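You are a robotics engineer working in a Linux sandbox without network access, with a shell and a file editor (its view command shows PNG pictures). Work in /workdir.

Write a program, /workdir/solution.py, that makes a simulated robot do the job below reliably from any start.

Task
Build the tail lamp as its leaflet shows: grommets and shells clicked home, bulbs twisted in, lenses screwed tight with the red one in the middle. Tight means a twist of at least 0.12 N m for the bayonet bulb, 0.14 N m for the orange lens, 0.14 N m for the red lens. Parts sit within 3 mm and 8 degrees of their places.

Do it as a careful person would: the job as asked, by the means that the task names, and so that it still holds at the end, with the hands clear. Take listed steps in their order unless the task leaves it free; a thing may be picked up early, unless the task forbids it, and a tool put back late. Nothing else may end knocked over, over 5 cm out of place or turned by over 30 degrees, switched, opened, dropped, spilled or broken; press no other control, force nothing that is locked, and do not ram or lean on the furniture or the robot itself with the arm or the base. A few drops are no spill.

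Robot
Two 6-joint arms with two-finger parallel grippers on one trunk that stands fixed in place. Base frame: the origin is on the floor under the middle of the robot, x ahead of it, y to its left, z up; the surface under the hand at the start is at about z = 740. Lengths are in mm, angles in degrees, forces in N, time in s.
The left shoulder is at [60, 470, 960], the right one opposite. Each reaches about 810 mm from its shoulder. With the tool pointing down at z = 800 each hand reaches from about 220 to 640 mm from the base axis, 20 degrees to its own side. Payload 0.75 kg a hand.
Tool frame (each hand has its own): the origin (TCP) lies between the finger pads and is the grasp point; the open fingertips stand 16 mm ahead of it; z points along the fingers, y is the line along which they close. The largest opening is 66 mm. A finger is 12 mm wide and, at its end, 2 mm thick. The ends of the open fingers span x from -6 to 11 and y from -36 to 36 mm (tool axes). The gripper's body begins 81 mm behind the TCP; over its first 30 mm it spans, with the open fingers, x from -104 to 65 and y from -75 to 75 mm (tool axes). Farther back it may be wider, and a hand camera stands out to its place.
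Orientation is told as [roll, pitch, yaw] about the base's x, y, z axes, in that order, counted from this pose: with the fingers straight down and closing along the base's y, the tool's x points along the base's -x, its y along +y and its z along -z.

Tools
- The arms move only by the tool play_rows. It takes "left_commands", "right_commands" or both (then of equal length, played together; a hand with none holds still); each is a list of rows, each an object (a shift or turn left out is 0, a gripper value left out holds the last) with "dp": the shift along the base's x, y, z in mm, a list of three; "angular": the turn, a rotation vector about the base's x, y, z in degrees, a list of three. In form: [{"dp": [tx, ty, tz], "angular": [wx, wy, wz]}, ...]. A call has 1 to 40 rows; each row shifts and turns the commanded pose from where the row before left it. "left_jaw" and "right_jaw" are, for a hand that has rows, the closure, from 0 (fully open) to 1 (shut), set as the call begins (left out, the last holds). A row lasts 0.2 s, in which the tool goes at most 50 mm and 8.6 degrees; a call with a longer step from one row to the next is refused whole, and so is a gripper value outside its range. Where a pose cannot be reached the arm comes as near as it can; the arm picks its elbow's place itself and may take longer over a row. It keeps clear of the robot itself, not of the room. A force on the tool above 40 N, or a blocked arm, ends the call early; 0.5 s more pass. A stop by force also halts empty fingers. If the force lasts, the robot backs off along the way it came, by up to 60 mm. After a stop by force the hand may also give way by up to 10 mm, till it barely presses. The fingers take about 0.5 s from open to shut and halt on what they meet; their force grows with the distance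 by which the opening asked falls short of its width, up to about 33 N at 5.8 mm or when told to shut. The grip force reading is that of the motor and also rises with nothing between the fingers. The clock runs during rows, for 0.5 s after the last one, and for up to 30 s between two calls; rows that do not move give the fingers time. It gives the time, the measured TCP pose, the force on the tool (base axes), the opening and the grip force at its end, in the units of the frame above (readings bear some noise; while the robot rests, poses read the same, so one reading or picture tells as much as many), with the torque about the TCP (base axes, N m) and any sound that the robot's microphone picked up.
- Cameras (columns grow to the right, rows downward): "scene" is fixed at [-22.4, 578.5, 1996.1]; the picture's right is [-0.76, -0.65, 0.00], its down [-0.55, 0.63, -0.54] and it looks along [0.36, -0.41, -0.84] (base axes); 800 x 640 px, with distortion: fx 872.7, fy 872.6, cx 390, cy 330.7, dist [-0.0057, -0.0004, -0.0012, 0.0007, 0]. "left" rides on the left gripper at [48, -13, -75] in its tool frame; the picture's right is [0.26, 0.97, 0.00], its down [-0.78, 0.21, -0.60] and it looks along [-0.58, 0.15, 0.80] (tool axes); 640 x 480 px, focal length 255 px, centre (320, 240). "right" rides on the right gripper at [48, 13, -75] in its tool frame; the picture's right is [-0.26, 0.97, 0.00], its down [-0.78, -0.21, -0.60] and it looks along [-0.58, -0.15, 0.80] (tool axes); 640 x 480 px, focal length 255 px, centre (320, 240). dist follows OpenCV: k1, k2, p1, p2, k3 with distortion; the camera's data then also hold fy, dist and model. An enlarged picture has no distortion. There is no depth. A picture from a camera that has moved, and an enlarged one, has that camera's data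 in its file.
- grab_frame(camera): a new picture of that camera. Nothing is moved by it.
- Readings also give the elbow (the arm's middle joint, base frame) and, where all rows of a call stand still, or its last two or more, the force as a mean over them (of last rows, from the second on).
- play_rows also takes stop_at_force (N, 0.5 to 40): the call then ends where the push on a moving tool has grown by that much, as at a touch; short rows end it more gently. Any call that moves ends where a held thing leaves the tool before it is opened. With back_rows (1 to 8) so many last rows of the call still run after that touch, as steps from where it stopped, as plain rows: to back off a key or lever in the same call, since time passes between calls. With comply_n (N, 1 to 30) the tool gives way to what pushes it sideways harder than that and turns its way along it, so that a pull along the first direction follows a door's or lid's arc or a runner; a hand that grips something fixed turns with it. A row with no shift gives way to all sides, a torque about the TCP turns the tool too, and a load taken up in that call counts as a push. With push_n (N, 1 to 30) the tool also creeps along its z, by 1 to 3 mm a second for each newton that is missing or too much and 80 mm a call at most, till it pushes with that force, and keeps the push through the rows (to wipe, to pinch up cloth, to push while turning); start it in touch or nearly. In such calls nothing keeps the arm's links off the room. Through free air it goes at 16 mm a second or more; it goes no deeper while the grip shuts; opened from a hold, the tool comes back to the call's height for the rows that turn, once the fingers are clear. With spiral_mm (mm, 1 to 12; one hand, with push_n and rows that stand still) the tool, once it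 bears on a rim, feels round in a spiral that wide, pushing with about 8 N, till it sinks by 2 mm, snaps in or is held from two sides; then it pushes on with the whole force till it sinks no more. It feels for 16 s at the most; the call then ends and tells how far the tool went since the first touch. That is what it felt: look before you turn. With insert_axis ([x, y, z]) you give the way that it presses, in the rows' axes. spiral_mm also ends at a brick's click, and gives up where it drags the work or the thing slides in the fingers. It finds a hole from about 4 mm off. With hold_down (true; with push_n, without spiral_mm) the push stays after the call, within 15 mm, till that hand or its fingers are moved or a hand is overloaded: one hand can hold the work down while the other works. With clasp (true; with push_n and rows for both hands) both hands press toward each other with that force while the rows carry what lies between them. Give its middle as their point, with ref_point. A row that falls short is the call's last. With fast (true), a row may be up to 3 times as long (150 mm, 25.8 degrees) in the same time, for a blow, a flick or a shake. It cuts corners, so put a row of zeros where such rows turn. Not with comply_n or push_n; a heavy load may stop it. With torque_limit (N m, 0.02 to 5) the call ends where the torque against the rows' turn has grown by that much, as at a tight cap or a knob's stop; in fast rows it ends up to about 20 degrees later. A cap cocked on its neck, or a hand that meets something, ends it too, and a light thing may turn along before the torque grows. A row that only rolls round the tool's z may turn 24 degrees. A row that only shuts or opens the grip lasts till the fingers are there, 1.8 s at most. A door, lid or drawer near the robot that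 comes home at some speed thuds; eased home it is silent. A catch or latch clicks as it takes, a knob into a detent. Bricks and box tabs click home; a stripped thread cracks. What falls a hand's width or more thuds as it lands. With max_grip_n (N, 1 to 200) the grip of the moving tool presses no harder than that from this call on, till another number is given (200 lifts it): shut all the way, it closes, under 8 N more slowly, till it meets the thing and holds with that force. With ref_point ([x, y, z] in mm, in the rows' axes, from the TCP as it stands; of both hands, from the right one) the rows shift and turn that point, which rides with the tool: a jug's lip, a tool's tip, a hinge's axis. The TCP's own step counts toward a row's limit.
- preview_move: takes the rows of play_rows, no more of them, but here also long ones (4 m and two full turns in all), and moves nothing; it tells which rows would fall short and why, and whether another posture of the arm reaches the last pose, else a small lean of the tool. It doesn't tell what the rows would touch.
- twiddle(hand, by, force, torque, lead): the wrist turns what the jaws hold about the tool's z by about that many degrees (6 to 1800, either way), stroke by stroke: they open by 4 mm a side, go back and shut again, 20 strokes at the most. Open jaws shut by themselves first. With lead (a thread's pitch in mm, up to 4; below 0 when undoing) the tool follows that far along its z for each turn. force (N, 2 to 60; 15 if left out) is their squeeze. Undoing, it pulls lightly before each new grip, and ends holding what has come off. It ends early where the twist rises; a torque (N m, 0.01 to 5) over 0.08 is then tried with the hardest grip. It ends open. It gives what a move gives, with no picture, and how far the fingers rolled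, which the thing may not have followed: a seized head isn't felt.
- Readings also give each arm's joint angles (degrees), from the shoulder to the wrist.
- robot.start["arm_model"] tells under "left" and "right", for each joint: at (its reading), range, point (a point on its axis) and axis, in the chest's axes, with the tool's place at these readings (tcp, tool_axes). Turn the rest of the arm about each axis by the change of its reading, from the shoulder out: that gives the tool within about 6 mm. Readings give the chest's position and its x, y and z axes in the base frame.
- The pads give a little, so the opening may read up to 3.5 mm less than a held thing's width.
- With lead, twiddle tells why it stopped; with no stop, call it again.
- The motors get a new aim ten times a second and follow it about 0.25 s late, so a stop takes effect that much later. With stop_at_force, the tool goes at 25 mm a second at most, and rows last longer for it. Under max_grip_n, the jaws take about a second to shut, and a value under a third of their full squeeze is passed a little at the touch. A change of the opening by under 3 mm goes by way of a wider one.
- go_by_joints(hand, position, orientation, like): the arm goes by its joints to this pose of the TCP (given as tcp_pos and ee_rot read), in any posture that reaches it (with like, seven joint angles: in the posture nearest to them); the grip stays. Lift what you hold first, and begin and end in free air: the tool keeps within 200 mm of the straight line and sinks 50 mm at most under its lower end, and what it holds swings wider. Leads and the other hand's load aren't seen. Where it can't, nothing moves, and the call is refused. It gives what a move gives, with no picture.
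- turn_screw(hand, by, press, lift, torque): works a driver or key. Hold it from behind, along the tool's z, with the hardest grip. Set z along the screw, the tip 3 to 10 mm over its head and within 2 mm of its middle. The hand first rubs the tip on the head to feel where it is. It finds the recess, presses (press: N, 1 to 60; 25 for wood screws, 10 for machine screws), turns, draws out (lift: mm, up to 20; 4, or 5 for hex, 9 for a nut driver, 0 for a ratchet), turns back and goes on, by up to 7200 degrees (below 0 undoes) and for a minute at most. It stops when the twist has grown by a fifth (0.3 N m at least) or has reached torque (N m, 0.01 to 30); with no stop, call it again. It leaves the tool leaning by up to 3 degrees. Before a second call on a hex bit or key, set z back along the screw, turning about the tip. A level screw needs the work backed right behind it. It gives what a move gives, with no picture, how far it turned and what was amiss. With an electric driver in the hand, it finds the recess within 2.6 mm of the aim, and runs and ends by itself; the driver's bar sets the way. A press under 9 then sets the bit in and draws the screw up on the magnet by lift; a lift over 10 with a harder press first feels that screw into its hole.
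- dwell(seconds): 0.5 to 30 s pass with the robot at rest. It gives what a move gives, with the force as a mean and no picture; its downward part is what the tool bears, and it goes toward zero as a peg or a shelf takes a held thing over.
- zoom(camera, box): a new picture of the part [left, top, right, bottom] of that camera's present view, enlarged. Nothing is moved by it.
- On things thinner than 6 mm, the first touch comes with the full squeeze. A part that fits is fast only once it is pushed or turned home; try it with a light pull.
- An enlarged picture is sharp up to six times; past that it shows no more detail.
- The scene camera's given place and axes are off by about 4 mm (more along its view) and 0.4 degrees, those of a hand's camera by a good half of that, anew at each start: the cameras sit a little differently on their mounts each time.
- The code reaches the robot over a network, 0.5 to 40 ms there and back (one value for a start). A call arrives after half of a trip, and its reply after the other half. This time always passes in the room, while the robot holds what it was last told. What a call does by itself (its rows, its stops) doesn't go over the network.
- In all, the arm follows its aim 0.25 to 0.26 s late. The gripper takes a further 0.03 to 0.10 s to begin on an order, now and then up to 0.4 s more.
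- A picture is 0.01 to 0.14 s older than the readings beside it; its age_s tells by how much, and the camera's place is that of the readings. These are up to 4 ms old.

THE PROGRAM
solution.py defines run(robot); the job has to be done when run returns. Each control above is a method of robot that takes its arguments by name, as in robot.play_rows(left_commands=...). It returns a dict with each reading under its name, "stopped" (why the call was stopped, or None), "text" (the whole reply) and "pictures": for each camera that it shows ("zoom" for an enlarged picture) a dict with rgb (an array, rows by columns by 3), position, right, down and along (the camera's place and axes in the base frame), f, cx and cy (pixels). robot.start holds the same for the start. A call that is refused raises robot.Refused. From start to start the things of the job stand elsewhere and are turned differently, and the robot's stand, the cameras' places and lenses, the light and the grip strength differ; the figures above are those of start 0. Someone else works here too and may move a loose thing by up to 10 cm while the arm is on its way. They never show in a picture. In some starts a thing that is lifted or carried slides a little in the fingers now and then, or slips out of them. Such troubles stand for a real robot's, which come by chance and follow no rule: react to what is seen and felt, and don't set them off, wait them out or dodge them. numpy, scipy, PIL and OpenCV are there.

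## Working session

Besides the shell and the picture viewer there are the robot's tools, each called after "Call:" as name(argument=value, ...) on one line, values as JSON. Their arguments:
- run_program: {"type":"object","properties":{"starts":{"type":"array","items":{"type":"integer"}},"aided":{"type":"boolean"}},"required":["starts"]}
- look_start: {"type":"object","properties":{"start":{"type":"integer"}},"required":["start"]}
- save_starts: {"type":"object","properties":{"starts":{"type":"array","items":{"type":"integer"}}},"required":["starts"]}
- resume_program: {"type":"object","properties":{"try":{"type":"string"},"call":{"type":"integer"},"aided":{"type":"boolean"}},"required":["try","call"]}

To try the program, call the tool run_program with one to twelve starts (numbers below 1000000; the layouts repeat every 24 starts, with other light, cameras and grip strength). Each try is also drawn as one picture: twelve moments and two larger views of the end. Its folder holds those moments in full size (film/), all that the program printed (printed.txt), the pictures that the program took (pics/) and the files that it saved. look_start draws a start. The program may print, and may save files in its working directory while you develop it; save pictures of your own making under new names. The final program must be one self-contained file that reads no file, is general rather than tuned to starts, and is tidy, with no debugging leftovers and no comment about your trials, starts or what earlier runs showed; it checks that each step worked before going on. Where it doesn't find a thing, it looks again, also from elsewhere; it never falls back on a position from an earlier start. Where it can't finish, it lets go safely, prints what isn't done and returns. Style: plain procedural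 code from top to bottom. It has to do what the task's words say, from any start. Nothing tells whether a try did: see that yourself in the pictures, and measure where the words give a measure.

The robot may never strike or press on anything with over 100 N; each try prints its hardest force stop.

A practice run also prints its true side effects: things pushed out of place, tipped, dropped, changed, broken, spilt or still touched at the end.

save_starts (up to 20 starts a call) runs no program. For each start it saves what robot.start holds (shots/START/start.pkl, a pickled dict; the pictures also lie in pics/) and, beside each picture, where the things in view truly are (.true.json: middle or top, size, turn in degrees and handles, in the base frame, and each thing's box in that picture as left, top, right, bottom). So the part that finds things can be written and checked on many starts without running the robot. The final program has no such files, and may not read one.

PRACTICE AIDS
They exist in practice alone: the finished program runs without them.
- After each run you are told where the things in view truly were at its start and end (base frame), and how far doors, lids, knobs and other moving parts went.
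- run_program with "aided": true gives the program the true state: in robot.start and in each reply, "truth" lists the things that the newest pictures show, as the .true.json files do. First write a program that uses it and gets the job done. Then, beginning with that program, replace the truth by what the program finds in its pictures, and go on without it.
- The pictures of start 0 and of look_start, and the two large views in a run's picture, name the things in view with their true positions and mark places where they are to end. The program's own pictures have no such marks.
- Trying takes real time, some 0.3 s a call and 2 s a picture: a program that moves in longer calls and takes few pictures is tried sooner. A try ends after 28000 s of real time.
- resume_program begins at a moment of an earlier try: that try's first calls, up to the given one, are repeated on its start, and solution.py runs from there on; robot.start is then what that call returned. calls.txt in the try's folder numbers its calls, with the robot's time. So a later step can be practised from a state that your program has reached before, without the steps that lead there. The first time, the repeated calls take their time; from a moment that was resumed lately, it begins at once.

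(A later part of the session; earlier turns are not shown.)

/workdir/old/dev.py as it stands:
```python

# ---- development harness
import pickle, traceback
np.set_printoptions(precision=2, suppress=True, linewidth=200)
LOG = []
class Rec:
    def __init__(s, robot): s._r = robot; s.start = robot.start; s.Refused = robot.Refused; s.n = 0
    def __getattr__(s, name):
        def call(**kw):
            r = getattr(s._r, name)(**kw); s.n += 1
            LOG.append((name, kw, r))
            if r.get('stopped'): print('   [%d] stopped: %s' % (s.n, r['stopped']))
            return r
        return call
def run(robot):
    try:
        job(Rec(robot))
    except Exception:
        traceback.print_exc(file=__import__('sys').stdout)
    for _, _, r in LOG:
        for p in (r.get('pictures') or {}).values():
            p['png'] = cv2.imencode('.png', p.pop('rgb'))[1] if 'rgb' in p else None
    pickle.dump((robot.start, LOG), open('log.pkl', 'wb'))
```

```bash
cd /workdir && cat src/f_job.py && cat src/dev.py
```

```text
# ---------------------------------------------------------------- handling parts

def level_over(w):
    """The height at which a thing clears all that stands about."""
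    return max([815] + [part.place[2] + part.kind.height + 18 for part in w.loose + w.built])


def leave(w, hand, top):
    """Lifts the fingertips clear of something so high."""
    here = tip_place(w, hand)
    glide(w, hand, np.r_[here[:2], max(top + 22, here[2] + 5)], speed=10)


def let_go(w, hand, kind):
    slacken(w, hand, 3, **jaw(hand, open_gap(kind)))
    w.arm[hand].held = None


def still_holding(w, hand):
    arm = w.arm[hand]
    if arm.gap < arm.held.kind.width - 6:
        raise Trouble("the %s slipped out of the fingers" % arm.held.kind.name)


def grasp(w, plan):
    """Takes the part of the plan; False if it, or what stands round it, is no longer where it was."""
    hand, part, kind = plan.hand, plan.part, plan.part.kind
    arm, rise = w.arm[hand], max(part.place[2] + kind.height + 22, 810) - part.place[2] - kind.grip
    back = min(rise * np.tan(np.radians(plan.tilt)), 45) * rz(plan.heading)[:, 0]
    carry(w, hand, part.place + (kind.grip + rise) * UP - back, plan.heading, plan.tilt, level=level_over(w) + 15,
          **jaw(hand, OPENING))
    place, merit = locate(w, hand, part, standing(part))
    P('locate', kind.name, hand, 'tilt', plan.tilt, place, place - part.place, 'merit %.2f' % merit, truth_of(kind, place))
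    if merit < 1.0:
        w.loose = without(w.loose, part)
        take_stock(w, look(w, hand), ALL_KINDS)
        return False
    stand = min(kind.stands, key=lambda z: abs(z - place[2]))
    part.place = np.r_[place[:2], stand]
    take_stock(w, look(w, hand), KINDS["left" if place[1] > 0 else "right"])
    place[2] = np.clip(place[2], stand - 1.5, stand + 1.5)
    if clearance(w, hand_shape(open_gap(kind)), place + kind.grip * UP, attitude(plan.heading, plan.tilt)) < -1:
        return False
    glide(w, hand, place + (kind.grip + 9) * UP, **jaw(hand, open_gap(kind)))
    reached = approach(w, hand, place + kind.grip * UP, within=0.7)
    P('at part', reached, tip_place(w, hand) - place - kind.grip * UP, arm.load)
    if reached or tip_place(w, hand)[2] < place[2] + kind.grip + 2.5:
        slacken(w, hand, 5, **jaw(hand, 0), max_grip_n=GRIP)
        P('shut', arm.gap, tip_place(w, hand) - place - kind.grip * UP, arm.load)
        if abs(arm.gap - kind.width) < 3:
            tcp, axes = true_pose(w.estimate, hand, arm.q)
            tip = (place - tcp) @ axes * [1, 0, 1]
            arm.held = SimpleNamespace(kind=kind, tip=tip, fit=np.r_[tip + kind.grip * axes[2] * [1, 0, 1], plan.tilt, 0])
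            w.loose = without(w.loose, part)
            glide(w, hand, tip_place(w, hand, tip) + 22 * UP, tip, speed=6)
            return True
        let_go(w, hand, kind)
    leave(w, hand, place[2] + kind.height)
    return False


def bring_over(w, hand, goal, rise):
    """Carries the held part upright to so high above goal."""
    arm = w.arm[hand]
    held = arm.held
    merit, heading, tilt = max((merit - abs(more), heading, held.fit[3] + more) for more in (0, 2, 4, 6, 9, -3, -6)
                               for merit, heading in [best_heading(w, hand, held.kind, goal, held.fit[3] + more)])
    if merit == -np.inf:
        raise Trouble("the %s has turned in the fingers" % held.kind.name)
    carry(w, hand, *reaching(w, hand, goal + rise * UP, heading, tilt, held.tip), held.tip, level=level_over(w))
    still_holding(w, hand)


def line_up(w, hand, point):
    """Brings the held part's underside upright onto point, looking at it till it sits still."""
    arm = w.arm[hand]
    held = arm.held
    for _ in range(3):
        arm.tilt, before = held.fit[3], arm.tilt
        pose = reaching(w, hand, point + 6 * UP, arm.heading, arm.tilt, held.tip)
        arm.tilt = before
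        follow(w, hand, straight_from_here(w, hand, pose, held.tip), 8)
        arm.tilt = pose[2]
        approach(w, hand, point, held.tip, within=0.5)
        still_holding(w, hand)
        shift = sight_held(w, hand)
        if shift < 1.2 and abs(held.fit[3] - arm.tilt) < 3:
            break
    if shift > 0.3:
        approach(w, hand, point, held.tip, within=0.5)


def sink(w, hand, point, tip):
    """Lowers tip to point, only gently mending its side error; gives by how much it stays above it."""
    for _ in range(20):
        error = point - tip_place(w, hand, tip)
        P('  sink', -error, w.arm[hand].load, w.arm[hand].gap)
        if error[2] > -0.6 or w.arm[hand].load > 6:
            break
        aside = np.linalg.norm(error[:2])
        nudge(w, hand, np.r_[error[:2] * np.clip(1 - 0.4 / (aside + 1e-6), 0, 0.6), np.clip(error[2], -2.5, -1)], tip)
    return -error[2]


def set_down(w, hand, spot):
    """Stands the held part on the table."""
    held = w.arm[hand].held
    bring_over(w, hand, spot, 30)
    sight_held(w, hand)
    line_up(w, hand, spot + 5 * UP)
    sink(w, hand, spot - 1.5 * UP, held.tip)
    let_go(w, hand, held.kind)
    w.loose.append(thing(held.kind, spot))
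    leave(w, hand, TABLE + held.kind.height)


def fetch(w, kind, goal):
    """Takes up a part of this kind in such a way that it can be put at goal; gives the hand."""
    for _ in range(10):
        if not any(part.kind is kind for part in w.loose):
            for hand in sorted(HANDS, key=lambda hand: kind not in KINDS[hand]):
                if missing(w, kind) > 0:
                    survey(w, hand, [kind], tip_place(w, w.working))
        if not any(part.kind is kind for part in w.loose):
            raise Trouble("no %s was found" % kind.name)
        plan = plan_fetch(w, kind, goal)
        if plan is None:
            raise Trouble("no %s can be reached" % kind.name)
        call_on(w, plan.hand)
        if grasp(w, plan):
            if plan.goal is goal:
                return plan.hand
            set_down(w, plan.hand, plan.goal)
    raise Trouble("no %s could be picked up" % kind.name)


def insert(w, hand, seat):
    """Lowers the held part into its guide, as far as it has to be led."""
    held = w.arm[hand].held
    kind = held.kind
    bring_over(w, hand, on_plate(w, *seat), kind.entry - kind.seat + 20)
    before = on_plate(w, *seat) - tip_place(w, hand)
    found = sight_plate(w, look(w, hand, WIDE), (5, 4, 3, 2))
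    P('plate %.2f' % found, on_plate(w, *seat) - tip_place(w, hand) - before, 'tilt', w.arm[hand].tilt, 'q', w.arm[hand].q)
    sight_held(w, hand)
    for dx, dy in ((0, 0), (0, 0), (1.2, 0), (-1.2, 0), (0, 1.2), (0, -1.2)):
        line_up(w, hand, on_plate(w, dx, seat[1] + dy, kind.entry + 2.5))
        if sink(w, hand, on_plate(w, dx, seat[1] + dy, kind.free), held.tip) < 1.8:
            return
    raise Trouble("the %s does not go in" % kind.name)


def clicked(w, since):
    return w.sounds[since:][-1:] == ["snap"]


def push_till_click(w, hand, tip, since):
    while not clicked(w, since) and w.arm[hand].load < 18 and tip_place(w, hand)[2] > PLATE_TOP + 8:
        push(w, hand, 2.5, tip)
        P('  push', tip_place(w, hand, tip) - on_plate(w, 0, 0, 0), w.arm[hand].load)


def press(w, hand, top, gap):
    """Presses on a part with the fingertips till it clicks."""
    since = len(w.sounds)
    glide(w, hand, top + 10 * UP, END, **jaw(hand, gap))
    approach(w, hand, top + 3 * UP, END)
    sink(w, hand, top - 0.5 * UP, END)
    push_till_click(w, hand, END, since)
    leave(w, hand, top[2])
    return clicked(w, since)


def is_seated(w, hand, kind, seat):
    part = thing(kind, on_plate(w, *seat))
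    place, merit = locate(w, hand, part, lambda eye: part_model(kind, eye, kind.sunk))
    P('seated?', kind.name, place - part.place, 'merit %.2f' % merit, truth_of(kind, place))
    return True


def reseat(w, hand, kind, seat, since):
    """Presses the shell home again, through the part in it, if it was heard to come loose."""
    if w.sounds[since:][-1:] == ["pop"]:
        gap = {SHELL.name: 16.5, REFLECTOR.name: 39.5, BULB.name: 0}[kind.name]
        if not press(w, hand, on_plate(w, *seat) + kind.height * UP, gap):
            raise Trouble("a shell has come loose")


def fit_part(w, kind, y):
    """Puts one part in its place on the plate."""
    seat = (0, y, kind.seat)
    hand = fetch(w, kind, on_plate(w, *seat))
    since = len(w.sounds)
    insert(w, hand, seat)
    if kind is SHELL:
        push_till_click(w, hand, w.arm[hand].held.tip, since)
    let_go(w, hand, kind)
    leave(w, hand, on_plate(w, *seat)[2] + kind.height)
    is_seated(w, hand, kind, seat)
    if kind in (GROMMET, SHELL) and not clicked(w, since):
        if not press(w, hand, on_plate(w, *seat) + kind.height * UP, 0 if kind is GROMMET else 16.5):
            raise Trouble("the %s did not click" % kind.name)
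    elif kind in (REFLECTOR, BULB):
        reseat(w, hand, kind, seat, since)
    w.built.append(thing(kind, on_plate(w, *seat)))


# ---------------------------------------------------------------- twisting

def plan_twist(w, point, span):
    """The hand, the first heading and the tilt for turning a part at point by span."""
    for tilt in range(0, 30):
        for hand in HANDS:
            first = bearing(hand, point) + span / 2
            if all(within_reach(joints_for(w, hand, point + 4 * UP, first - turn, tilt)) for turn in (0, span / 2, span)):
                return hand, first, tilt
    raise Trouble("a socket is out of reach")


def turn_by(w, hand, point, tip, angle, pitch, **options):
    """Turns the hand clockwise round the upright axis through point, bearing down lightly."""
    arm = w.arm[hand]
    goal = (np.r_[point[:2], tip_place(w, hand, tip)[2] - pitch * angle / 360], arm.heading - angle, arm.tilt)
    follow(w, hand, straight_from_here(w, hand, goal, tip), 8, yielding(w, hand, 4), **options)
    arm.heading -= angle


def tighten(w, kind, y, span, step, pitch, torque):
    """Turns a part clockwise, stroke by stroke, till it resists with this torque."""
    seat = (0, y, kind.seat)
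    hand, first, tilt = plan_twist(w, on_plate(w, *seat) + kind.grip * UP, span)
    arm, since = w.arm[hand], len(w.sounds)
    call_on(w, hand)
    carry(w, hand, on_plate(w, *seat) + (kind.height + 22) * UP, first, tilt, level=level_over(w) + 10, **jaw(hand, OPENING))
    before = on_plate(w, *seat) - tip_place(w, hand)
    found = sight_plate(w, look(w, hand, WIDE), (5, 4, 3, 2))
    P('twist', kind.name, y, hand, tilt, 'plate %.2f' % found, on_plate(w, *seat) - tip_place(w, hand) - before)
    is_seated(w, hand, kind, seat)
    point = on_plate(w, *seat) + kind.grip * UP
    glide(w, hand, point + 8 * UP, **jaw(hand, open_gap(kind)))
    for stroke in range(9 if pitch else 3):
        approach(w, hand, point, within=0.5)
        slacken(w, hand, 5, **jaw(hand, 0), max_grip_n=GRIP)
        P(' shut', tip_place(w, hand) - point, arm.gap, arm.load)
        if abs(arm.gap - kind.width) > 3:
            raise Trouble("the %s is not in its socket" % kind.name)
        tcp, axes = true_pose(w.estimate, hand, arm.q)
        tip = (point - tcp) @ axes * [1, 0, 1]
        axis = tip_place(w, hand, tip)
        while arm.heading > first - span + 1 and not (arm.heading < first and arm.twist > torque):
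            turn_by(w, hand, axis, tip, step, pitch)
            P('  turn', first - arm.heading, tip_place(w, hand, tip) - axis, arm.load, arm.twist)
        tight = arm.twist > torque
        let_go(w, hand, kind)
        if tight:
            leave(w, hand, on_plate(w, *seat)[2] + kind.height)
            if kind is BULB:
                reseat(w, hand, kind, seat, since)
            return
        follow(w, hand, straight_from_here(w, hand, (point + 3 * UP, first, tilt), PAD), 8)
        arm.heading = first
    raise Trouble("the %s does not get tight" % kind.name)


# ---------------------------------------------------------------- the job

GRIP = 25


def prepare(w):
    park(w, "left")
    for hand, centre in (("right", (500, -240)), ("left", (440, 290))):
        call_on(w, hand)
        calibrate(w, hand)
    P(w.estimate)
    for hand, centre in (("left", (440, 290)), ("right", (500, -240))):
        survey(w, hand, KINDS[hand], np.array(centre))
    P([(t.kind.name, t.place[:2].round().tolist(), round(t.merit, 2)) for t in w.loose])


def steps():
    out = [(fit_part, GROMMET, y) for y in HOLES[::-1]]
    out += [(fit_part, kind, y) for kind in (SPRING, DISC, SHELL) for y in SOCKETS[::-1]]
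    out += [(fit_part, kind, y) for kind in (REFLECTOR, BULB) for y in SOCKETS]
    out += [(tighten, BULB, y, 100, 10, 0, 0.19) for y in SOCKETS[::-1]]
    lenses = list(zip((ORANGE_LENS, RED_LENS, ORANGE_LENS), SOCKETS))
    out += [(fit_part, kind, y) for kind, y in lenses]
    return out + [(tighten, kind, y, 150, 15, 2, 0.22) for kind, y in lenses[::-1]]


def job(robot):
    w, first = resumed(robot)
    if w is None:
        w = new_world(robot)
        prepare(w)
    for index, (step, *arguments) in list(enumerate(steps()))[first:]:
        snapshot(w, index)
        P('==== STEP', index, step.__name__, arguments[0].name, arguments[1])
        step(w, *arguments)
    park(w, w.working)


# ---- development harness
import pickle, traceback, sys, time, os, copy
np.set_printoptions(precision=1, suppress=True, linewidth=200)
LOG, VIEWS, SNAP, TRUE = [], [], {}, {}
RESUME = globals().get('RESUME')
class Rec:
    def __init__(s, robot): s._r = robot; s.start = robot.start; s.Refused = robot.Refused; s.n = 0; s.t = 0; s.truth = robot.start.get('truth', [])
    def __getattr__(s, name):
        def call(**kw):
            r = getattr(s._r, name)(**kw); s.n += 1; s.t = r.get('time', s.t); s.truth = r.get('truth', s.truth); s.last = r
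            LOG.append((s.n, name, {k: (len(v) if k.endswith('commands') else v) for k, v in kw.items()}, {k: v for k, v in r.items() if k not in ('pictures', 'text', 'truth')}))
            if r.get('stopped'): P('STOPPED', r['stopped'])
            if r.get('heard'): P('HEARD', r['heard'])
            return r
        return call
def P(*a):
    print('[%d %.0fs]' % (REC.n, REC.t), *a, file=OUT, flush=True)
def truth_of(kind, place):
    word = dict(grommet='mount', spring='coil', shell='holder', reflector='chrome', bulb='bayonet').get(kind.name, kind.name.replace('rivet disc', 'brown'))
    T = sorted([t for t in REC.truth if t['name'].startswith(word)], key=lambda t: apart(np.array(t['centre']), place))
    return 'TRUE %s tilt %s' % (T[0]['centre'], T[0]['tilt']) if T else ''
def snapshot(w, index):
    d = copy.copy(w); d.robot = None; SNAP[index] = (REC.n, pickle.dumps(d))
    pickle.dump((LOG, VIEWS, SNAP), open('log.pkl', 'wb'))
def resumed(robot):
    if not RESUME: return None, 0
    n, blob = pickle.load(open('/workdir/runs/%s/log.pkl' % RESUME[0], 'rb'))[2][RESUME[1]]
    w = pickle.loads(blob); w.robot = robot; robot.n = n; K = {k.name: k for k in ALL_KINDS}
    for p in w.loose + w.built: p.kind = K[p.kind.name]
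    return w, RESUME[1]
_look = look
def look(w, hand, box=None):
    v = _look(w, hand, box); held = w.arm[hand].held
    VIEWS.append(dict(n=REC.n, hand=hand, gap=v.gap, f=v.f, centre=v.centre, q=v.q, box=box, estimate=w.estimate.copy(), truth=REC.truth, tag=TRUE.get('tag'),
                      held=held and (held.kind.name, held.tip.copy(), held.fit.copy()), built=[(p.kind.name, p.place) for p in w.built], loose=[(p.kind.name, p.place) for p in w.loose],
                      png=cv2.imencode('.png', v.rgb)[1], mount=w.arm[hand].mount, caller=[f.name for f in traceback.extract_stack()[-5:-1]]))
    return v
_job = globals().get('job') or run
def run(robot):
    global OUT, REC
    OUT = open('notes.txt', 'w'); REC = Rec(robot)
    try:
        _job(REC)
    except Exception:
        traceback.print_exc(file=OUT); print(traceback.format_exc().splitlines()[-1])
    pickle.dump((LOG, VIEWS, SNAP), open('log.pkl', 'wb'))
```

```bash
cd /workdir && cat src/b_vision.py src/c_parts.py
```

```text
# ---------------------------------------------------------------- seeing
# A model is a table of edge samples: place (3), direction (3), outward normal (3) and the sign of the
# change in brightness along that normal (0 where it may be either).

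FINGER_HULLS = [[[8.4, -0.2, 15.7], [-1.1, -0.2, 15.7], [8.4, 2.2, 15.7], [-1.1, 2.2, 15.7],
                 [-28, 7, -58], [-28, 30, -58], [21, 28, -44], [21, 5, -44]],
                [[21, 5, -42], [21, 28, -42], [28, 5, -50], [28, 27, -50],
                 [20, 7, -72], [20, 30, -72], [-20, 7, -72], [-20, 30, -72]]]
SOCKETS = (82.0, 0.0, -82.0)
HOLES = (136.0, -136.0)


def camera_axes(picture):
    u, _, v = np.linalg.svd(np.array([picture["right"], picture["down"], picture["along"]]).T)
    return u @ v


def mount_pose(w, estimate, hand):
    """The camera's true place and axes in the tool frame."""
    arm, (place, axes) = estimate[ARM[hand]], w.arm[hand].mount
    return place + arm[9:12], turned(arm[12:15]) @ axes


def camera_pose(w, estimate, view):
    tcp, tool = true_pose(estimate, view.hand, view.q)
    place, axes = mount_pose(w, estimate, view.hand)
    return tcp + tool @ place, tool @ axes


def seen_from(camera, place, axes):
    """The pose of a thing in the camera's frame."""
    return camera[1].T @ (place - camera[0]), camera[1].T @ axes


def pixels(view, points):
    return points[..., :2] / np.maximum(points[..., 2:], 1) * view.f + view.centre


def look(w, hand, box=None):
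    """A picture of the hand's camera, or of a part of it, with the fingers masked."""
    if box is None:
        picture = w.robot.grab_frame(camera=hand)["pictures"][hand]
    else:
        picture = w.robot.zoom(camera=hand, box=box)["pictures"]["zoom"]
    arm = w.arm[hand]
    tool = camera_axes(picture) @ arm.mount[1].T
    view = SimpleNamespace(hand=hand, gap=arm.gap, rgb=picture["rgb"], f=picture["f"],
                           centre=np.array([picture["cx"], picture["cy"]]) - 0.5,
                           q=inverse(hand, picture["position"] - tool @ arm.mount[0], tool))
    view.image = cv2.GaussianBlur(view.rgb.astype(np.float32), (0, 0), 0.7)
    view.mask = finger_mask(w, view)
    return view


def finger_mask(w, view):
    place, axes = mount_pose(w, w.estimate, view.hand)
    mask = np.zeros(view.rgb.shape[:2], np.uint8)
    for side in (-1, 1):
        for hull in FINGER_HULLS:
            corners = pixels(view, ((np.array(hull) + [0, view.gap / 2, 0]) * [1, side, 1] - place) @ axes)
            cv2.fillConvexPoly(mask, cv2.convexHull(corners.astype(np.int32)), 1)
    return cv2.dilate(mask, np.ones((11, 11))) > 0


def circle(centre, radius, sign, count=48):
    angle = (np.arange(count) + 0.5) * 2 * np.pi / count
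    normal = np.c_[np.cos(angle), np.sin(angle), 0 * angle]
    return np.c_[centre + radius * normal, np.cross(UP, normal), normal, np.full(count, sign)]


def line(a, b, normal, sign, count):
    a, b = np.array(a, float), np.array(b, float)
    share = (np.arange(count)[:, None] + 0.5) / count
    return np.c_[a + share * (b - a), np.tile(np.r_[(b - a) / np.linalg.norm(b - a), normal, sign], (count, 1))]


def flanks(centre, radius, low, high, sign, eye, count=6):
    """The two outlines of an upright cylinder."""
    d = eye[:2] - centre[:2]
    out = []
    for side in (-1, 1):
        angle = np.arctan2(d[1], d[0]) + side * np.arccos(min(radius / np.linalg.norm(d), 1))
        normal = np.array([np.cos(angle), np.sin(angle), 0])
        out.append(line(np.r_[centre[:2], low] + radius * normal, np.r_[centre[:2], high] + radius * normal,
                        normal, sign, count))
    return np.vstack(out)


def hidden(points, eye, tubes, boxes=()):
    """Which points lie behind upright tubes (x, y, inner and outer radius, bottom, top) or boxes."""
    ray = eye - points
    ray[abs(ray) < 1e-9] = 1e-9
    clear = 0.3 / np.linalg.norm(ray, axis=1)
    out = np.zeros(len(points), bool)
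    for x, y, inner, outer, bottom, top in tubes:
        a, b = (bottom + 0.05 - points[:, 2]) / ray[:, 2], (top - 0.05 - points[:, 2]) / ray[:, 2]
        enter, leave = np.maximum(np.minimum(a, b), clear), np.minimum(np.maximum(a, b), 1)
        off = points[:, :2] - [x, y]
        nearest = np.clip(-(off * ray[:, :2]).sum(1) / (ray[:, :2] ** 2).sum(1), enter, leave)
        r0, r1, r2 = (np.linalg.norm(off + t[:, None] * ray[:, :2], axis=1) for t in (nearest, enter, leave))
        out |= (leave > enter) & (r0 < outer - 0.05) & (np.maximum(r1, r2) > inner + 0.05)
    for low, high in boxes:
        a, b = (np.array(low) + 0.05 - points) / ray, (np.array(high) - 0.05 - points) / ray
        out |= np.maximum(np.minimum(a, b).max(1), clear) < np.minimum(np.maximum(a, b).min(1), 1)
    return out


def projected(view, samples, pose):
    """Pixels and picture normals of the samples, and which of them are in sight."""
    points = samples[:, :3] @ pose[1].T + pose[0]
    at = pixels(view, points)
    along = pixels(view, points + 0.05 * samples[:, 3:6] @ pose[1].T) - at
    normal = np.c_[along[:, 1], -along[:, 0]] / (np.linalg.norm(along, axis=1)[:, None] + 1e-12)
    outward = pixels(view, points + 0.05 * samples[:, 6:9] @ pose[1].T) - at
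    normal *= np.sign((outward * normal).sum(1) + 1e-12)[:, None]
    size = np.array(view.mask.shape[::-1])
    inside = np.clip(at, 0, size - 1).astype(int)
    sight = (points[:, 2] > 5) & (at > 3).all(1) & (at < size - 4).all(1) & ~view.mask[inside[:, 1], inside[:, 0]]
    return at, normal, sight


def find_edges(view, at, normal, sign, reach):
    """The offset along each normal to the most likely edge, and its weight."""
    steps = np.arange(-reach - 1, reach + 1.01, 0.5)
    across = np.c_[-normal[:, 1], normal[:, 0]][:, None]
    spots = (at[:, None] + steps[None, :, None] * normal[:, None]).astype(np.float32)
    profile = sum(cv2.remap(view.image, (spots + k * across).astype(np.float32), None, cv2.INTER_LINEAR,
                            borderMode=cv2.BORDER_REPLICATE) for k in (-1, 0, 1)) / 3
    change = (profile[:, 2:] - profile[:, :-2]) / (2 * np.sqrt(profile.mean((1, 2), keepdims=True) + 4))
    slope = np.where(sign[:, None] == 0, np.sqrt((change ** 2).mean(2)), change.mean(2) * sign[:, None])
    steps = steps[1:-1]
    peak = (slope[:, 1:-1] >= slope[:, 2:]) & (slope[:, 1:-1] > slope[:, :-2])
    score = peak * np.minimum(slope[:, 1:-1], 1) * np.exp(-0.85 * (steps[1:-1] / reach) ** 2)
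    best, row = score.argmax(1) + 1, np.arange(len(at))
    a, b, c = slope[row, best - 1], slope[row, best], slope[row, best + 1]
    offset = steps[best] + np.clip(0.25 * (a - c) / np.minimum(a - 2 * b + c, -1e-6), -0.5, 0.5)
    return offset, (score.max(1) > 0.08) * np.clip(b / 0.6, 0, 1)


def fit(view, model, pose_of, mean, spread, reaches, start=None):
    """Fits parameters with a Gaussian prior to the edges; gives them, their spread and the share found."""
    x, prior = (mean if start is None else start).copy(), np.linalg.inv(spread)
    for reach in reaches:
        pose = pose_of(x)
        samples = model(-pose[1].T @ pose[0])
        at, normal, sight = projected(view, samples, pose)
        if sight.sum() < 12:
            return mean, spread, 0.0
        samples, at, normal = samples[sight], at[sight], normal[sight]
        offset, weight = find_edges(view, at, normal, samples[:, 9], reach)

        def shift(v):
            place, axes = pose_of(v)
            return (pixels(view, samples[:, :3] @ axes.T + place) * normal).sum(1)

        slope, step, miss = jacobian(shift, x), np.zeros(len(x)), offset
        for scale in (reach / 2, reach / 3, reach / 4):
            trust = weight / (1 + (miss / scale) ** 2) / (reach / 2) ** 2
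            information = prior + slope.T @ (slope * trust[:, None])
            step = np.linalg.solve(information, slope.T @ (trust * offset) + prior @ (mean - x))
            miss = offset - slope @ step
        x += step
    return x, np.linalg.inv(information), float(np.mean((weight > 0.2) & (abs(miss) < reach / 2)))


# ---------------------------------------------------------------- calibrating

def finger_model(w, view):
    camera = w.arm[view.hand].mount[0]
    out = []
    for side in (-1, 1):
        near, far, root, outer, ridge = (np.array([x, side * (view.gap / 2 + y), z]) for x, y, z in (
            (8.43, -0.24, 15.66), (-1.14, -0.24, 15.66), (-21.84, 5.47, -42), (8.43, 2.2, 15.66), (17.64, 22, -30)))
        out.append(line(outer + 0.04 * (ridge - outer), ridge, [0, side, 0], 1, 20))
        if view.gap / 2 - side * camera[1] > 12:
            out.append(line(0.8 * near + 0.2 * far, 0.2 * near + 0.8 * far, UP, 1, 8))
            out.append(line(far + 0.04 * (root - far), root, [-1, 0, 0.3], 1, 20))
    return np.vstack(out)


def calibrate_camera(w, view, reaches):
    """Learns from the fingers' outlines how the camera sits on the hand."""
    bare = SimpleNamespace(**{**vars(view), "mask": np.zeros_like(view.mask)})
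    samples = finger_model(w, view)
    estimate, spread, found = fit(bare, lambda eye: samples,
                                  lambda x: seen_from(mount_pose(w, x, view.hand), np.zeros(3), np.eye(3)),
                                  w.estimate, w.spread, reaches)
    if found > 0.5:
        w.estimate, w.spread = estimate, spread
        view.mask = finger_mask(w, view)
    return found


def plate_model(eye, built=()):
    """The plate's edges in its own frame, less those behind the tubes in built."""
    out, tubes, boxes = [], list(built), [([-34.9, -155, -3.3], [34.9, 155, 0])]
    for s in (-1, 1):
        z = -3.3 * (s * eye[0] > 35)
        out.append(line([s * 34.87, -155, z], [s * 34.87, 155, z], [s, 0, 0], 1, 70))
        z = -3.3 * (s * eye[1] > 155)
        out.append(line([-35, s * 154.95, z], [35, s * 154.95, z], [0, s, 0], 1, 20))
        out.append(circle([0, s * 136, 0], 6.37, 0, 16))
        for y in (-41, 41):
            out.append(line([s * 30, y - 6, 3], [s * 30, y + 6, 3], [-s, 0, 0], -1, 8))
            out += [line([s * 31, y + k * 7, 3], [s * 46, y + k * 7, 3], [0, k, 0], -1, 8)
                    for k in (-1, 1) if k * (eye[1] - y) < 7]
            boxes.append(([s * 38.5 - 8.5, y - 6.7, -20], [s * 38.5 + 8.5, y + 6.7, 2.7]))
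    for y in SOCKETS:
        centre = np.array([0, y, 0.0])
        flange = circle([0, y, 3.72], 12.5, -1, 36)
        out += [circle([0, y, 8.34], 22.06, 1), flanks(centre, 2.03, 14, 22, 0, eye),
                flange[flange[:, 6:9] @ (eye - centre) < 0.1 * np.linalg.norm(eye - centre)]]
        tubes += [(0, y, 22.06, 24.6, 0, 8.34), (0, y, -1, 12.5, 0, 3.72), (0, y, -1, 6.2, 0, 12),
                  (0, y, -1, 1.8, 0, 26)]
    samples = np.vstack(out)
    return samples[~hidden(samples[:, :3], eye, tubes, boxes)]


def gradient_field(view, blur):
    """Brightness gradients, with strong and weak edges counting about alike."""
    grey = cv2.GaussianBlur(np.sqrt(view.image.mean(2) + 4), (0, 0), blur)
    field = np.dstack([cv2.Sobel(grey, -1, 1, 0), cv2.Sobel(grey, -1, 0, 1)]) / 8
    return field / (np.linalg.norm(field, axis=2, keepdims=True) + 0.25) * ~view.mask[..., None]


def search_plate(w, view, field, yaws, span):
    """The best estimate among plate poses on a grid round the present one."""
    camera, plate = camera_pose(w, w.estimate, view), w.estimate[PLATE]
    grid = np.stack(np.meshgrid(*[np.arange(-span, span + 1, 3.0)] * 2, [0.0]), -1).reshape(-1, 3)
    best, estimate = -np.inf, w.estimate.copy()
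    for yaw in plate[3] + yaws:
        pose = seen_from(camera, plate[:3], rz(yaw))
        samples = plate_model(-pose[1].T @ pose[0])
        samples = samples[samples[:, 9] != 0][::2]
        normal = projected(view, samples, pose)[1] * samples[:, 9:]
        at = pixels(view, (grid @ camera[1])[:, None] + (samples[:, :3] @ pose[1].T + pose[0]))
        score = (cv2.remap(field, at.astype(np.float32), None, cv2.INTER_LINEAR) * normal).sum((1, 2))
        if score.max() > best:
            best, estimate[PLATE] = score.max(), np.r_[plate[:3] + grid[score.argmax()], yaw]
    return estimate


def sight_plate(w, view, reaches, start=None):
    """Improves the estimate of the arm and the plate by one picture; gives the share of edges found."""
    size, plate, held = len(w.estimate), w.estimate[PLATE], w.arm[view.hand].held
    cover = w.built + ([thing(held.kind, tip_place(w, view.hand, held.tip))] if held else [])
    built = [tube_round(thing(part.kind, (part.place - plate[:3]) @ rz(plate[3])), 1) for part in cover]

    def pose_of(x):
        place, axes = camera_pose(w, x, view)
        camera = place + x[size:size + 3], turned(x[size + 3:]) @ axes
        return seen_from(camera, x[PLATE][:3], rz(x[PLATE][3]))

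    spread = np.diag(np.r_[np.zeros(size), [0.2] * 3, [0.12] * 3] ** 2)
    spread[:size, :size] = w.spread
    spread[ARM[view.hand], ARM[view.hand]] += np.diag(ARM_DRIFT) ** 2
    x, spread, found = fit(view, lambda eye: plate_model(eye, built), pose_of, np.r_[w.estimate, np.zeros(6)],
                           spread, reaches, None if start is None else np.r_[start, np.zeros(6)])
    if found > 0.55:
        w.estimate, w.spread = x[:size], spread[:size, :size]
    return found


def calibrate(w, hand):
    """Shows the plate to one hand's camera from several sides."""
    side = -SIDE[hand]
    point = np.array([430.0, side * 70, 930.0])
    carry(w, hand, point, bearing(hand, point) + side * 30, 20, **jaw(hand, OPENING))
    view = look(w, hand)
    calibrate_camera(w, view, (12, 8, 5, 3, 2))
    span = 120 if w.spread[PLATE, PLATE][0, 0] > 900 else 36
    start = search_plate(w, view, gradient_field(view, 2.0), np.arange(-12, 13, 3.0), span)
    found = sight_plate(w, view, (10, 8, 8, 5, 5, 3, 3, 2), start)
    if found <= 0.55:
        raise Trouble("the base plate was not found")
    for x, y, z, swing, tilt, gap in ((-15, 90, 75, 60, 0, 54), (-15, 110, 55, -55, 0, 60), (0, -60, 60, 0, 35, 66),
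                                      (-10, 20, 50, 30, 25, 54)):
        point = on_plate(w, x, side * y, z)
        carry(w, hand, point, bearing(hand, point) + side * swing, tilt, level=835, **jaw(hand, gap))
        view = look(w, hand)
        calibrate_camera(w, view, (3, 2, 2))
        sight_plate(w, view, (12, 8, 8, 5, 3, 2, 2))


def park(w, hand):
    point = np.array([300.0, -SIDE[hand] * 420, 930.0])
    carry(w, hand, point, bearing(hand, point), 0, level=880)


def call_on(w, hand):
    """Clears the way for this hand."""
    if w.working not in (None, hand):
        park(w, w.working)
    w.working = hand


# ---------------------------------------------------------------- the parts
# Heights count from a part's underside, and those on the plate from the plate's top.
#   width: the opening read when it is held; grip: where it is pinched; stands: where its underside may lie loose
#   entry: where it first meets what guides it; free: where it may be let go; seat: where it ends
#   bodies: convex outlines as (radius, height) corners; rings: edges on top; tubes: what hides other edges
#   sunk: how much of it is hidden at its seat
#   colour: bounds of its brightness, log(red / green) and log(green / blue), all against the table's grey

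GROMMET = SimpleNamespace(
    name="grommet", radius=11, height=16, width=20.6, grip=11.5, stands=(750, TABLE), entry=0, free=-2.5, seat=-4,
    bodies=[[(11, 4.3), (11, 14), (8.8, 16)]], rings=[(3, 16, 1)], tubes=[],
    sunk=4.5, count=2, colour=[(0, 0.6), (-0.15, 0.15), (-0.2, 0.2)])
SPRING = SimpleNamespace(
    name="spring", radius=8.7, height=14, width=15.7, grip=9.5, stands=(748, TABLE), entry=12, free=7.5, seat=3.8,
    bodies=[[(8.55, 0.8), (8.55, 13.2)]], rings=[(7, 13.25, 0)], tubes=[],
    sunk=0, count=3, colour=[(0.2, 1.2), (-0.1, 0.25), (-0.1, 0.45)])
DISC = SimpleNamespace(
    name="rivet disc", radius=13, height=6, width=24.4, grip=2.5, stands=(756, 748, TABLE), entry=26, free=21, seat=17.8,
    bodies=[[(12.4, 0), (12.9, 0.6), (12.9, 5.2), (12.1, 6)]], rings=[(2.5, 6, 0)], tubes=[],
    sunk=0, count=3, colour=[(0.1, 1.1), (0.08, 0.6), (-0.1, 0.45)])
SHELL = SimpleNamespace(
    name="shell", radius=15.5, height=39, width=30, grip=21, stands=(748, TABLE), entry=24, free=2, seat=0,
    bodies=[[(15.55, 0), (15.55, 25.8), (14.3, 26.9)], [(10.05, 27), (10.05, 38), (9.5, 38.8)]],
    rings=[(15.55, 25.8, 0), (8.65, 38.8, 0)], tubes=[(-1, 9.6, 27, 38), (-1, 15.1, 0, 25.5)],
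    sunk=3, count=3, colour=[(0.2, 1.4), (-0.12, 0.2), (-0.12, 0.3)])
REFLECTOR = SimpleNamespace(
    name="reflector", radius=21.5, height=14, width=41.3, grip=10, stands=(TABLE,), entry=39, free=32, seat=27,
    bodies=[[(21.55, 0), (21.55, 13.75)]], rings=[(21.55, 13.75, -1), (20.3, 13.75, 1), (10.65, 1.5, 0)],
    tubes=[(20.5, 21.3, 0, 13.5)], sunk=0, count=3, colour=[(0.35, 1.6), (-0.1, 0.1), (-0.15, 0.15)])
BULB = SimpleNamespace(
    name="bulb", radius=9.5, height=37, width=17.2, grip=26, stands=(744, TABLE), entry=39, free=30, seat=25,
    bodies=[[(7.5, 0), (7.5, 17.1)], [(7.5, 17.1), (9.5, 22.8), (9.45, 28.8), (6.4, 34.4), (2, 36.9)]], rings=[],
    tubes=[(-1, 7.2, 0, 16.8)], sunk=15, count=3, colour=[(0.65, 1.5), (-0.08, 0.16), (-0.1, 0.35)])
ORANGE_LENS = SimpleNamespace(
    name="orange lens", radius=28.5, height=68, width=55.6, grip=44, stands=(TABLE,), entry=8.5, free=5.5, seat=4,
    bodies=[[(28, 0), (28, 53), (26.3, 58.4), (22.6, 63.4), (17.2, 66.3), (9, 67.8)]], rings=[], tubes=[],
    sunk=4, count=2, colour=[(0.3, 1.1), (0.35, 1.0), (0.6, 4)])
RED_LENS = SimpleNamespace(**{**vars(ORANGE_LENS), "name": "red lens", "count": 1,
                              "colour": [(0.15, 0.9), (0.9, 4), (-0.8, 0.4)]})
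KINDS = {"left": (SHELL, DISC, SPRING), "right": (ORANGE_LENS, RED_LENS, REFLECTOR, GROMMET, BULB)}
ALL_KINDS = (ORANGE_LENS, RED_LENS, REFLECTOR, SHELL, DISC, GROMMET, BULB, SPRING)


def thing(kind, place):
    return SimpleNamespace(kind=kind, place=np.array(place, float), merit=2.0)


def tube_round(part, margin):
    return (*part.place[:2], -1, part.kind.radius + margin, part.place[2], part.place[2] + part.kind.height + margin)


def without(parts, part):
    return [other for other in parts if other is not part]


def outline(profile, eye, count=56):
    """Samples along the silhouette of a convex turned body with these (radius, height) corners."""
    angle = np.arange(48) * np.pi / 24
    points = np.vstack([np.c_[r * np.cos(angle), r * np.sin(angle), z + 0 * angle] for r, z in profile])
    along = points.mean(0) - eye
    axes = np.linalg.svd(along[None])[2]
    flat = (points - eye) @ axes[1:].T / ((points - eye) @ along)[:, None] * (along @ along)
    order = cv2.convexHull(flat.astype(np.float32), returnPoints=False)[:, 0]
    order = np.r_[order, order[0]]
    length = np.r_[0, np.cumsum(np.linalg.norm(np.diff(flat[order], axis=0), axis=1) + 1e-9)]
    at = (np.arange(count) + 0.5) / count * length[-1]
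    place = np.array([np.interp(at, length, column) for column in points[order].T]).T
    direction = np.diff(points[order], axis=0)[np.searchsorted(length, at) - 1]
    direction /= np.linalg.norm(direction, axis=1)[:, None] + 1e-9
    normal = np.cross(direction, place - eye)
    normal *= (np.sign((normal * (place - points.mean(0))).sum(1)) / (np.linalg.norm(normal, axis=1) + 1e-9))[:, None]
    return np.c_[place, direction, normal, np.zeros(count)]


def part_model(kind, eye, sunk=0):
    """The edges of an upright part, in a frame at the middle of its underside, less those in a hole so deep."""
    samples = [outline(body, eye) for body in kind.bodies]
    samples += [circle([0, 0, z], r, sign, int(16 + 1.5 * r)) for r, z, sign in kind.rings]
    samples = np.vstack(samples)
    return samples[~hidden(samples[:, :3], eye, [(0, 0, *tube) for tube in kind.tubes]) & (samples[:, 2] > sunk - 0.01)]
```

```bash
cd /workdir && cat src/d_plan.py src/e_find.py; cat tmp/lib.py
```

```text
# ---------------------------------------------------------------- planning

def hand_shape(gap):
    """Points on the fingers and the gripper's body, in tool axes from the pinch."""
    share = np.linspace(0, 1, 10)[:, None, None]
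    finger = np.vstack([(share * np.array(hull)[first] + (1 - share) * np.array(hull)[second]).reshape(-1, 3)
                        for hull in FINGER_HULLS for first, second in [np.triu_indices(len(hull), 1)]])
    finger = np.unique(finger.round(), axis=0) + [0, gap / 2, 0]
    body = np.mgrid[-104:66:13, -75:76:15, -81:-112:-30].reshape(3, -1).T
    camera = np.mgrid[36:61:12, -26:27:13, -70:-69].reshape(3, -1).T
    return np.vstack([finger, finger * [1, -1, 1], body, camera]) - PAD


def over_plate(w, points, margin):
    plate = w.estimate[PLATE]
    return (abs((points - plate[:3]) @ rz(plate[3]))[..., :2] < [35 + margin, 155 + margin]).all(-1)


def clearance(w, shape, point, axes):
    """The least room between the hand, pinching at point, and what stands round it."""
    points = point + shape @ axes.T
    least = (points[:, 2] - np.where(over_plate(w, points, 20), PLATE_TOP + 8, TABLE + 15))[shape[:, 2] < -60].min()
    if not over_plate(w, point, 0):
        beside = over_plate(w, points, 0) & (points[:, 2] < PLATE_TOP + 3)
        least = -5 if beside.any() else least
    for other in w.loose + w.built:
        if 8 < apart(other.place, point) < 190:
            aside = np.linalg.norm(points[:, :2] - other.place[:2], axis=1) - other.kind.radius
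            least = min(least, np.maximum(aside, points[:, 2] - other.place[2] - other.kind.height).min())
    return least


def open_gap(kind):
    return min(2 * kind.radius + 12, OPENING)


def best_heading(w, hand, kind, place, tilt):
    """The merit and the heading of the best way to hold a part at this place with this tilt."""
    point, shape = place + kind.grip * UP, hand_shape(open_gap(kind))
    best = -np.inf, 0.0
    for swing in sorted(range(-90, 91, 10), key=abs):
        heading = bearing(hand, point) + swing
        poses = [joints_for(w, hand, point + rise * UP, heading, tilt + more) for rise, more in ((0, 0), (0, -1), (45, -2))]
        ease = min(poses[0][4], 32) / 4 - 8 - max(poses[1][1] - 66, 0) - abs(swing) / 25
        if all(within_reach(q) for q in poses) and 9 + ease > best[0]:
            room = clearance(w, shape, point, attitude(heading, tilt))
            if room > 1.5:
                best = max(best, (min(2 * room - 8, 4 + room / 3, 9) + ease, heading))
    return best


def plan_move(w, hands, parts, goal):
    """The best way for one of the hands to take one of the parts to goal, or None."""
    best = None
    for tilt in range(2, 66, 3):
        for hand in hands:
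            cost = tilt / 5 + 0.5 * (hand != w.working)
            least = best.merit + cost if best else -np.inf
            at_goal = best_heading(w, hand, parts[0].kind, goal, tilt)[0] if least < 9 else -np.inf
            for part in parts if at_goal > least else []:
                merit, heading = best_heading(w, hand, part.kind, part.place, tilt)
                if min(merit, at_goal) > least:
                    least = min(merit, at_goal)
                    best = SimpleNamespace(merit=least - cost, hand=hand, part=part, heading=heading, tilt=tilt, goal=goal)
    return best


def free_spots(w, kind):
    """Bare spots of the table that both hands can reach."""
    spots = [np.array([x, y, TABLE]) for x in (370, 320) for y in (30, 80, -20, -70)]
    spots += [np.array([x, y, TABLE]) for x, y in ((520, -220), (570, -190), (530, -300), (590, -260), (590, -340))]
    return [spot for spot in spots if all(apart(spot, other.place) > kind.radius + other.kind.radius + 32 for other in w.loose)
            and all(apart(spot, place) > kind.radius + 50 for place in w.holders)]


def plan_fetch(w, kind, goal):
    """The next move that brings a part of this kind to goal: straight there, by way of a free spot,
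    or by first setting aside what stands in the way."""
    parts = [part for part in w.loose if part.kind is kind]
    best = plan_move(w, HANDS, parts, goal)
    if best:
        return best
    for spot in free_spots(w, kind):
        relay = plan_move(w, HANDS, [thing(kind, spot)], goal) and plan_move(w, HANDS, parts, spot)
        if relay:
            return relay
    for other in w.loose:
        cleared = SimpleNamespace(**{**vars(w), "loose": without(w.loose, other)})
        if other.kind is not kind and min(apart(other.place, part.place) for part in parts) < 160 \
                and any(plan_move(cleared, HANDS, parts, place) for place in [goal] + free_spots(w, kind)[:1]):
            for spot in free_spots(w, other.kind):
                aside = apart(spot, other.place) > 100 and plan_move(w, HANDS, [other], spot)
                if aside:
                    return aside
    return None


# ---------------------------------------------------------------- finding parts

WIDE = [100, 0, 540, 330]


def close_look(w, hand, point, radius):
    """An enlarged picture of a ball round point."""
    arm = w.arm[hand]
    place = seen_from(camera_pose(w, w.estimate, SimpleNamespace(hand=hand, q=arm.q)), point, np.eye(3))[0]
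    half = np.array([4 / 3, 1]) * np.clip(radius * arm.f * np.linalg.norm(place) / place[2] ** 2, 42, 239)
    middle = np.clip(pixels(arm, place), half, [640, 480] - half)
    return look(w, hand, [int(v) for v in np.r_[middle - half, middle + half]])


def edge_field(view, blur):
    """The direction of the edges as a doubled angle, so that light on dark counts like dark on light."""
    image = cv2.GaussianBlur(np.sqrt(view.image + 4), (0, 0), blur)
    gx, gy = cv2.Sobel(image, -1, 1, 0) / 8, cv2.Sobel(image, -1, 0, 1) / 8
    field = np.dstack([(gx * gx - gy * gy).sum(2), 2 * (gx * gy).sum(2)])
    field /= (gx * gx + gy * gy).sum(2, keepdims=True) + 0.026 / blur ** 2
    return cv2.GaussianBlur(field * ~view.mask[..., None], (0, 0), blur)


def match(view, field, samples, pose, shifts):
    """How well the edges follow the model at each of these shifts, given in the camera's axes."""
    normal = projected(view, samples, pose)[1]
    doubled = np.c_[normal[:, 0] ** 2 - normal[:, 1] ** 2, 2 * normal.prod(1)]
    at = pixels(view, shifts[:, None] + (samples[:, :3] @ pose[1].T + pose[0]))
    return (cv2.remap(field, at.astype(np.float32), None, cv2.INTER_LINEAR) * doubled).sum(2).mean(1)


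def standing(part):
    """The model of a part at its place; a bulb stands in a hole of its strip."""
    sunk = 10 if part.kind is BULB and abs(part.place[2] - BULB.stands[0]) < 1 else 0
    return lambda eye: part_model(part.kind, eye, sunk)


def colour_fits(view, camera, part):
    kind, sample = part.kind, view.image[::6, ::6][~view.mask[::6, ::6]]
    grey = sample[(sample.min(1) > 0.62 * sample.max(1)) & (sample.max(1) > 55)]
    top = np.vstack([circle(part.place + UP * kind.height * (0.75 if kind.height > 30 else 0.9), kind.radius * share, 0, 16)
                     for share in (0.45, 0.75)])
    at = pixels(view, (top[None, :, :3] - camera[0]) @ camera[1]).astype(np.float32)
    colour = np.median(cv2.remap(view.image, at, None, cv2.INTER_LINEAR, borderMode=cv2.BORDER_REPLICATE)[0], axis=0)
    colour = (colour + 1) / (np.median(grey, axis=0) if len(grey) > 50 else 130)
    return all(low < value < high for value, (low, high) in zip([colour.mean(), *-np.diff(np.log(colour))], kind.colour))


def candidates(view, camera, field, kind):
    """The places on the table where the edges best follow this kind of part, the best first."""
    grid = np.mgrid[-15.2:16:1.6, -15.2:16:1.6, 0:1].reshape(3, -1).T
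    out = []
    for x, y in np.mgrid[200:860:32, -560:561:32].reshape(2, -1).T:
        part = thing(kind, [x, y, kind.stands[0]])
        pose = seen_from(camera, part.place, np.eye(3))
        near = np.linalg.norm(pose[0]) < min(380, 1.7 * (camera[0][2] - TABLE))
        if near and pose[0][2] > 40 and (abs(pixels(view, pose[0]) - [320, 240]) < [350, 270]).all():
            score = match(view, field, standing(part)(camera[0] - part.place), pose, grid @ camera[1])
            out.append((score.max(), thing(kind, part.place + grid[score.argmax()])))
    return [(score, part) for score, part in sorted(out, key=lambda pair: -pair[0]) if score > 0.36]


def detect(w, view, kinds):
    """The upright loose parts of these kinds that the picture shows."""
    camera, field = camera_pose(w, w.estimate, view), edge_field(view, 0.8)
    parts = []
    for kind in kinds:
        for score, part in candidates(view, camera, field, kind):
            middle = part.place + UP * kind.height / 2
            if (over_plate(w, part.place, kind.radius / 2) or not colour_fits(view, camera, part)
                    or hidden(middle[None], camera[0], [tube_round(other, 1) for other in parts + w.built])[0]
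                    or any(apart(part.place, other.place) < kind.radius + other.kind.radius - 3 for other in parts)):
                continue
            part.place[:2], _, found = fit(view, standing(part), lambda x: seen_from(camera, np.r_[x, part.place[2]], np.eye(3)),
                                           part.place[:2], np.eye(2) * 4, (3, 2, 2))
            part.merit = score + found
            if part.merit > 1.2 and found > 0.55:
                parts.append(part)
    return parts


def take_stock(w, view, kinds):
    """Brings the list of loose parts up to date with a picture."""
    seen = detect(w, view, kinds)
    for part in sorted(seen, key=lambda part: -part.merit):
        kind = part.kind
        if any(other.kind is kind and apart(part.place, other.place) < 9 for other in w.loose):
            continue
        unseen = [other for other in w.loose if other.kind is kind
                  and all(apart(other.place, shown.place) > 9 for shown in seen)]
        if missing(w, kind) > 0:
            w.loose.append(part)
        elif unseen and part.merit > 1.3:
            nearest = min(unseen, key=lambda other: apart(part.place, other.place))
            if apart(part.place, nearest.place) < 125 or part.merit > nearest.merit:
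                w.loose = without(w.loose, nearest) + [part]
        if kind.stands[0] > TABLE:
            w.holders.append(part.place)


def missing(w, kind):
    return kind.count - sum(part.kind is kind for part in w.loose + w.built)


def survey(w, hand, kinds, centre):
    """Looks over this hand's side of the table, outward from centre, till all parts of these kinds are known."""
    call_on(w, hand)
    spots = [np.array([x, -SIDE[hand] * y]) for x in (290.0, 410.0, 540.0, 680.0) for y in (0, 120, 245, 370, 490)]
    for spot in sorted(spots, key=lambda spot: apart(spot, centre)):
        heading = bearing(hand, spot)
        for tilt in range(0, 45, 5):
            point = np.r_[spot, TABLE + 190] - rz(heading)[:, 0] * 190 * np.tan(np.radians(tilt + 12))
            if within_reach(joints_for(w, hand, point, heading, tilt)):
                carry(w, hand, point, heading, tilt, **jaw(hand, OPENING))
                take_stock(w, look(w, hand, WIDE), [kind for kind in ALL_KINDS if kind in KINDS[hand] or kind in kinds])
                break
        if all(missing(w, kind) <= 0 for kind in kinds):
            return


def settle(view, model, pose_of, mean, spread, trials, shifts):
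    """Searches the trial parameters and shifts of the first three for the best match, then fits from there."""
    scale = view.f / pose_of(mean)[0][2]
    field = edge_field(view, max(0.8, 0.3 * scale))
    axes = jacobian(lambda x: pose_of(x)[0], mean)[:, :3]
    best, start = -np.inf, mean
    for trial in trials:
        pose = pose_of(trial)
        score = match(view, field, model(-pose[1].T @ pose[0]), pose, shifts @ axes.T)
        score -= 0.004 * (np.linalg.norm(shifts, axis=1) + np.linalg.norm(trial - mean) / 2)
        if score.max() > best:
            best, start = score.max(), trial + np.r_[shifts[score.argmax()], np.zeros(len(mean) - 3)]
    x, _, found = fit(view, model, pose_of, start, np.diag(spread) ** 2, [max(2, round(r * scale)) for r in (1.2, 0.9, 0.6, 0.5)])
    return x, found + best


def locate(w, hand, part, model):
    """Where a close look shows the part to be, how far it leans, and how well it is seen."""
    kind = part.kind
    view = close_look(w, hand, part.place + UP * kind.height / 2, np.hypot(kind.radius, kind.height / 2) + 10)
    camera = camera_pose(w, w.estimate, view)
    x, merit = settle(view, model, lambda x: seen_from(camera, x, np.eye(3)), part.place, [3, 3, 2], [part.place],
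                      np.mgrid[-8.4:8.5:0.7, -8.4:8.5:0.7, 0:1].reshape(3, -1).T)
    return x, merit


def sight_held(w, hand):
    """Measures how the held part sits in the fingers; gives how far its underside has shifted."""
    held = w.arm[hand].held
    kind, mount = held.kind, mount_pose(w, w.estimate, hand)

    def in_tool(x):
        axes = turned([x[4], 0, 0]) @ attitude(0, x[3]).T
        return x[:3] - axes[:, 2] * kind.grip, axes

    view = close_look(w, hand, tip_place(w, hand, held.tip + in_tool(held.fit)[1][:, 2] * kind.height / 2),
                      np.hypot(kind.radius, kind.height / 2) + 7)
    mean = held.fit * [1, 0, 1, 1, 0]
    x, merit = settle(view, lambda eye: part_model(kind, eye), lambda x: seen_from(mount, *in_tool(x)), mean,
                      [2, 0.4, 2, 4, 1], [mean + [0, 0, 0, lean, 0] for lean in range(-20, 21, 4)],
                      np.mgrid[-5.6:5.7:0.7, 0:1, -5.6:5.7:0.7].reshape(3, -1).T)
    P('held', kind.name, x, 'change', x - held.fit, 'merit %.2f' % merit)
    if merit < 0.8:
        return 0.0
    shift = np.linalg.norm(in_tool(x)[0] - held.tip)
    held.fit, held.tip = x, in_tool(x)[0]
    return shift
import sys,pickle,glob,time,os; sys.path.insert(0,'/workdir')
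for f in ('a_base','b_vision','c_parts','d_plan','e_find'): exec(open(f'/workdir/src/{f}.py').read())
np.set_printoptions(precision=2,suppress=True,linewidth=200)
NM = {'coil': SPRING, 'brown': DISC, 'holder': SHELL, 'chrome': REFLECTOR, 'bayonet': BULB, 'orange': ORANGE_LENS, 'red': RED_LENS, 'mounting': GROMMET}
def load(d):
    L,V,S=pickle.load(open(f'/workdir/runs/{d}/log.pkl','rb')); out=[]
    for e in V:
        w=SimpleNamespace(estimate=e['estimate'],arm={e['hand']:SimpleNamespace(mount=e['mount'],q=e['q'],gap=e['gap'])},loose=[],built=[])
        v=SimpleNamespace(**e); v.w=w; v.d=d; out.append(v)
    return L,out,S
def prep(v):
    v.rgb=cv2.imdecode(v.png,1); v.image=cv2.GaussianBlur(v.rgb.astype(np.float32),(0,0),0.7); v.mask=finger_mask(v.w,v); v.cam=camera_pose(v.w,v.estimate,v); return v
def draw(v,samples,pose,reach=3,size=400,half=None):
    at,normal,sight=projected(v,samples,pose); im=v.rgb[...,::-1].copy()
    off,wt=find_edges(v,at,normal,samples[:,9],reach)
    c=(at.min(0)+at.max(0))/2; h=half or (at.max(0)-at.min(0)).max()/2*1.15; s=size/2/h
    M=np.array([[s,0,size/2-s*c[0]],[0,s,size/2-s*c[1]]]); im=cv2.warpAffine(im,M,(size,size),flags=cv2.INTER_CUBIC)
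    im=(255*(im/255.)**0.75).astype(np.uint8)
    for a,k,o,t in zip(at,sight,off,wt):
        if k: cv2.circle(im,tuple(((M@np.r_[a,1])*16).astype(int)),16,(0,255,0) if t>.2 and abs(o)<reach/2 else (0,0,255),-1,cv2.LINE_AA,4)
    return im
def label(im,s,y=14): cv2.putText(im,s,(3,y),0,0.45,(0,255,255),1); return im
def mosaic(ims,n,f):
    ims=list(ims)
    while len(ims)%n: ims.append(np.zeros_like(ims[0]))
    cv2.imwrite(f,np.vstack([np.hstack(ims[i:i+n]) for i in range(0,len(ims),n)]))
def truths(V):
    T = []
    for v in V:
        for t in v.truth:
            k = NM.get(t['name'].split()[0])
            if k and not any(np.linalg.norm(u.place[:2] - t['centre'][:2]) < 3 and u.kind is k for u in T): T.append(thing(k, np.r_[t['centre'][:2], k.stands[0]]))
    B = sorted([t.place for t in T if t.kind is BULB], key=lambda p: -p[1]); dd = B[-1] - B[0]; dd *= 45 / np.linalg.norm(dd)
    for i in range(2, 5):
        p = B[0] + i * dd
        if not any(np.linalg.norm(u.place[:2] - p[:2]) < 9 for u in T): T.append(thing(BULB if i < 3 else GROMMET, np.r_[p[:2], 744 if i < 3 else 750]))
    return T
```

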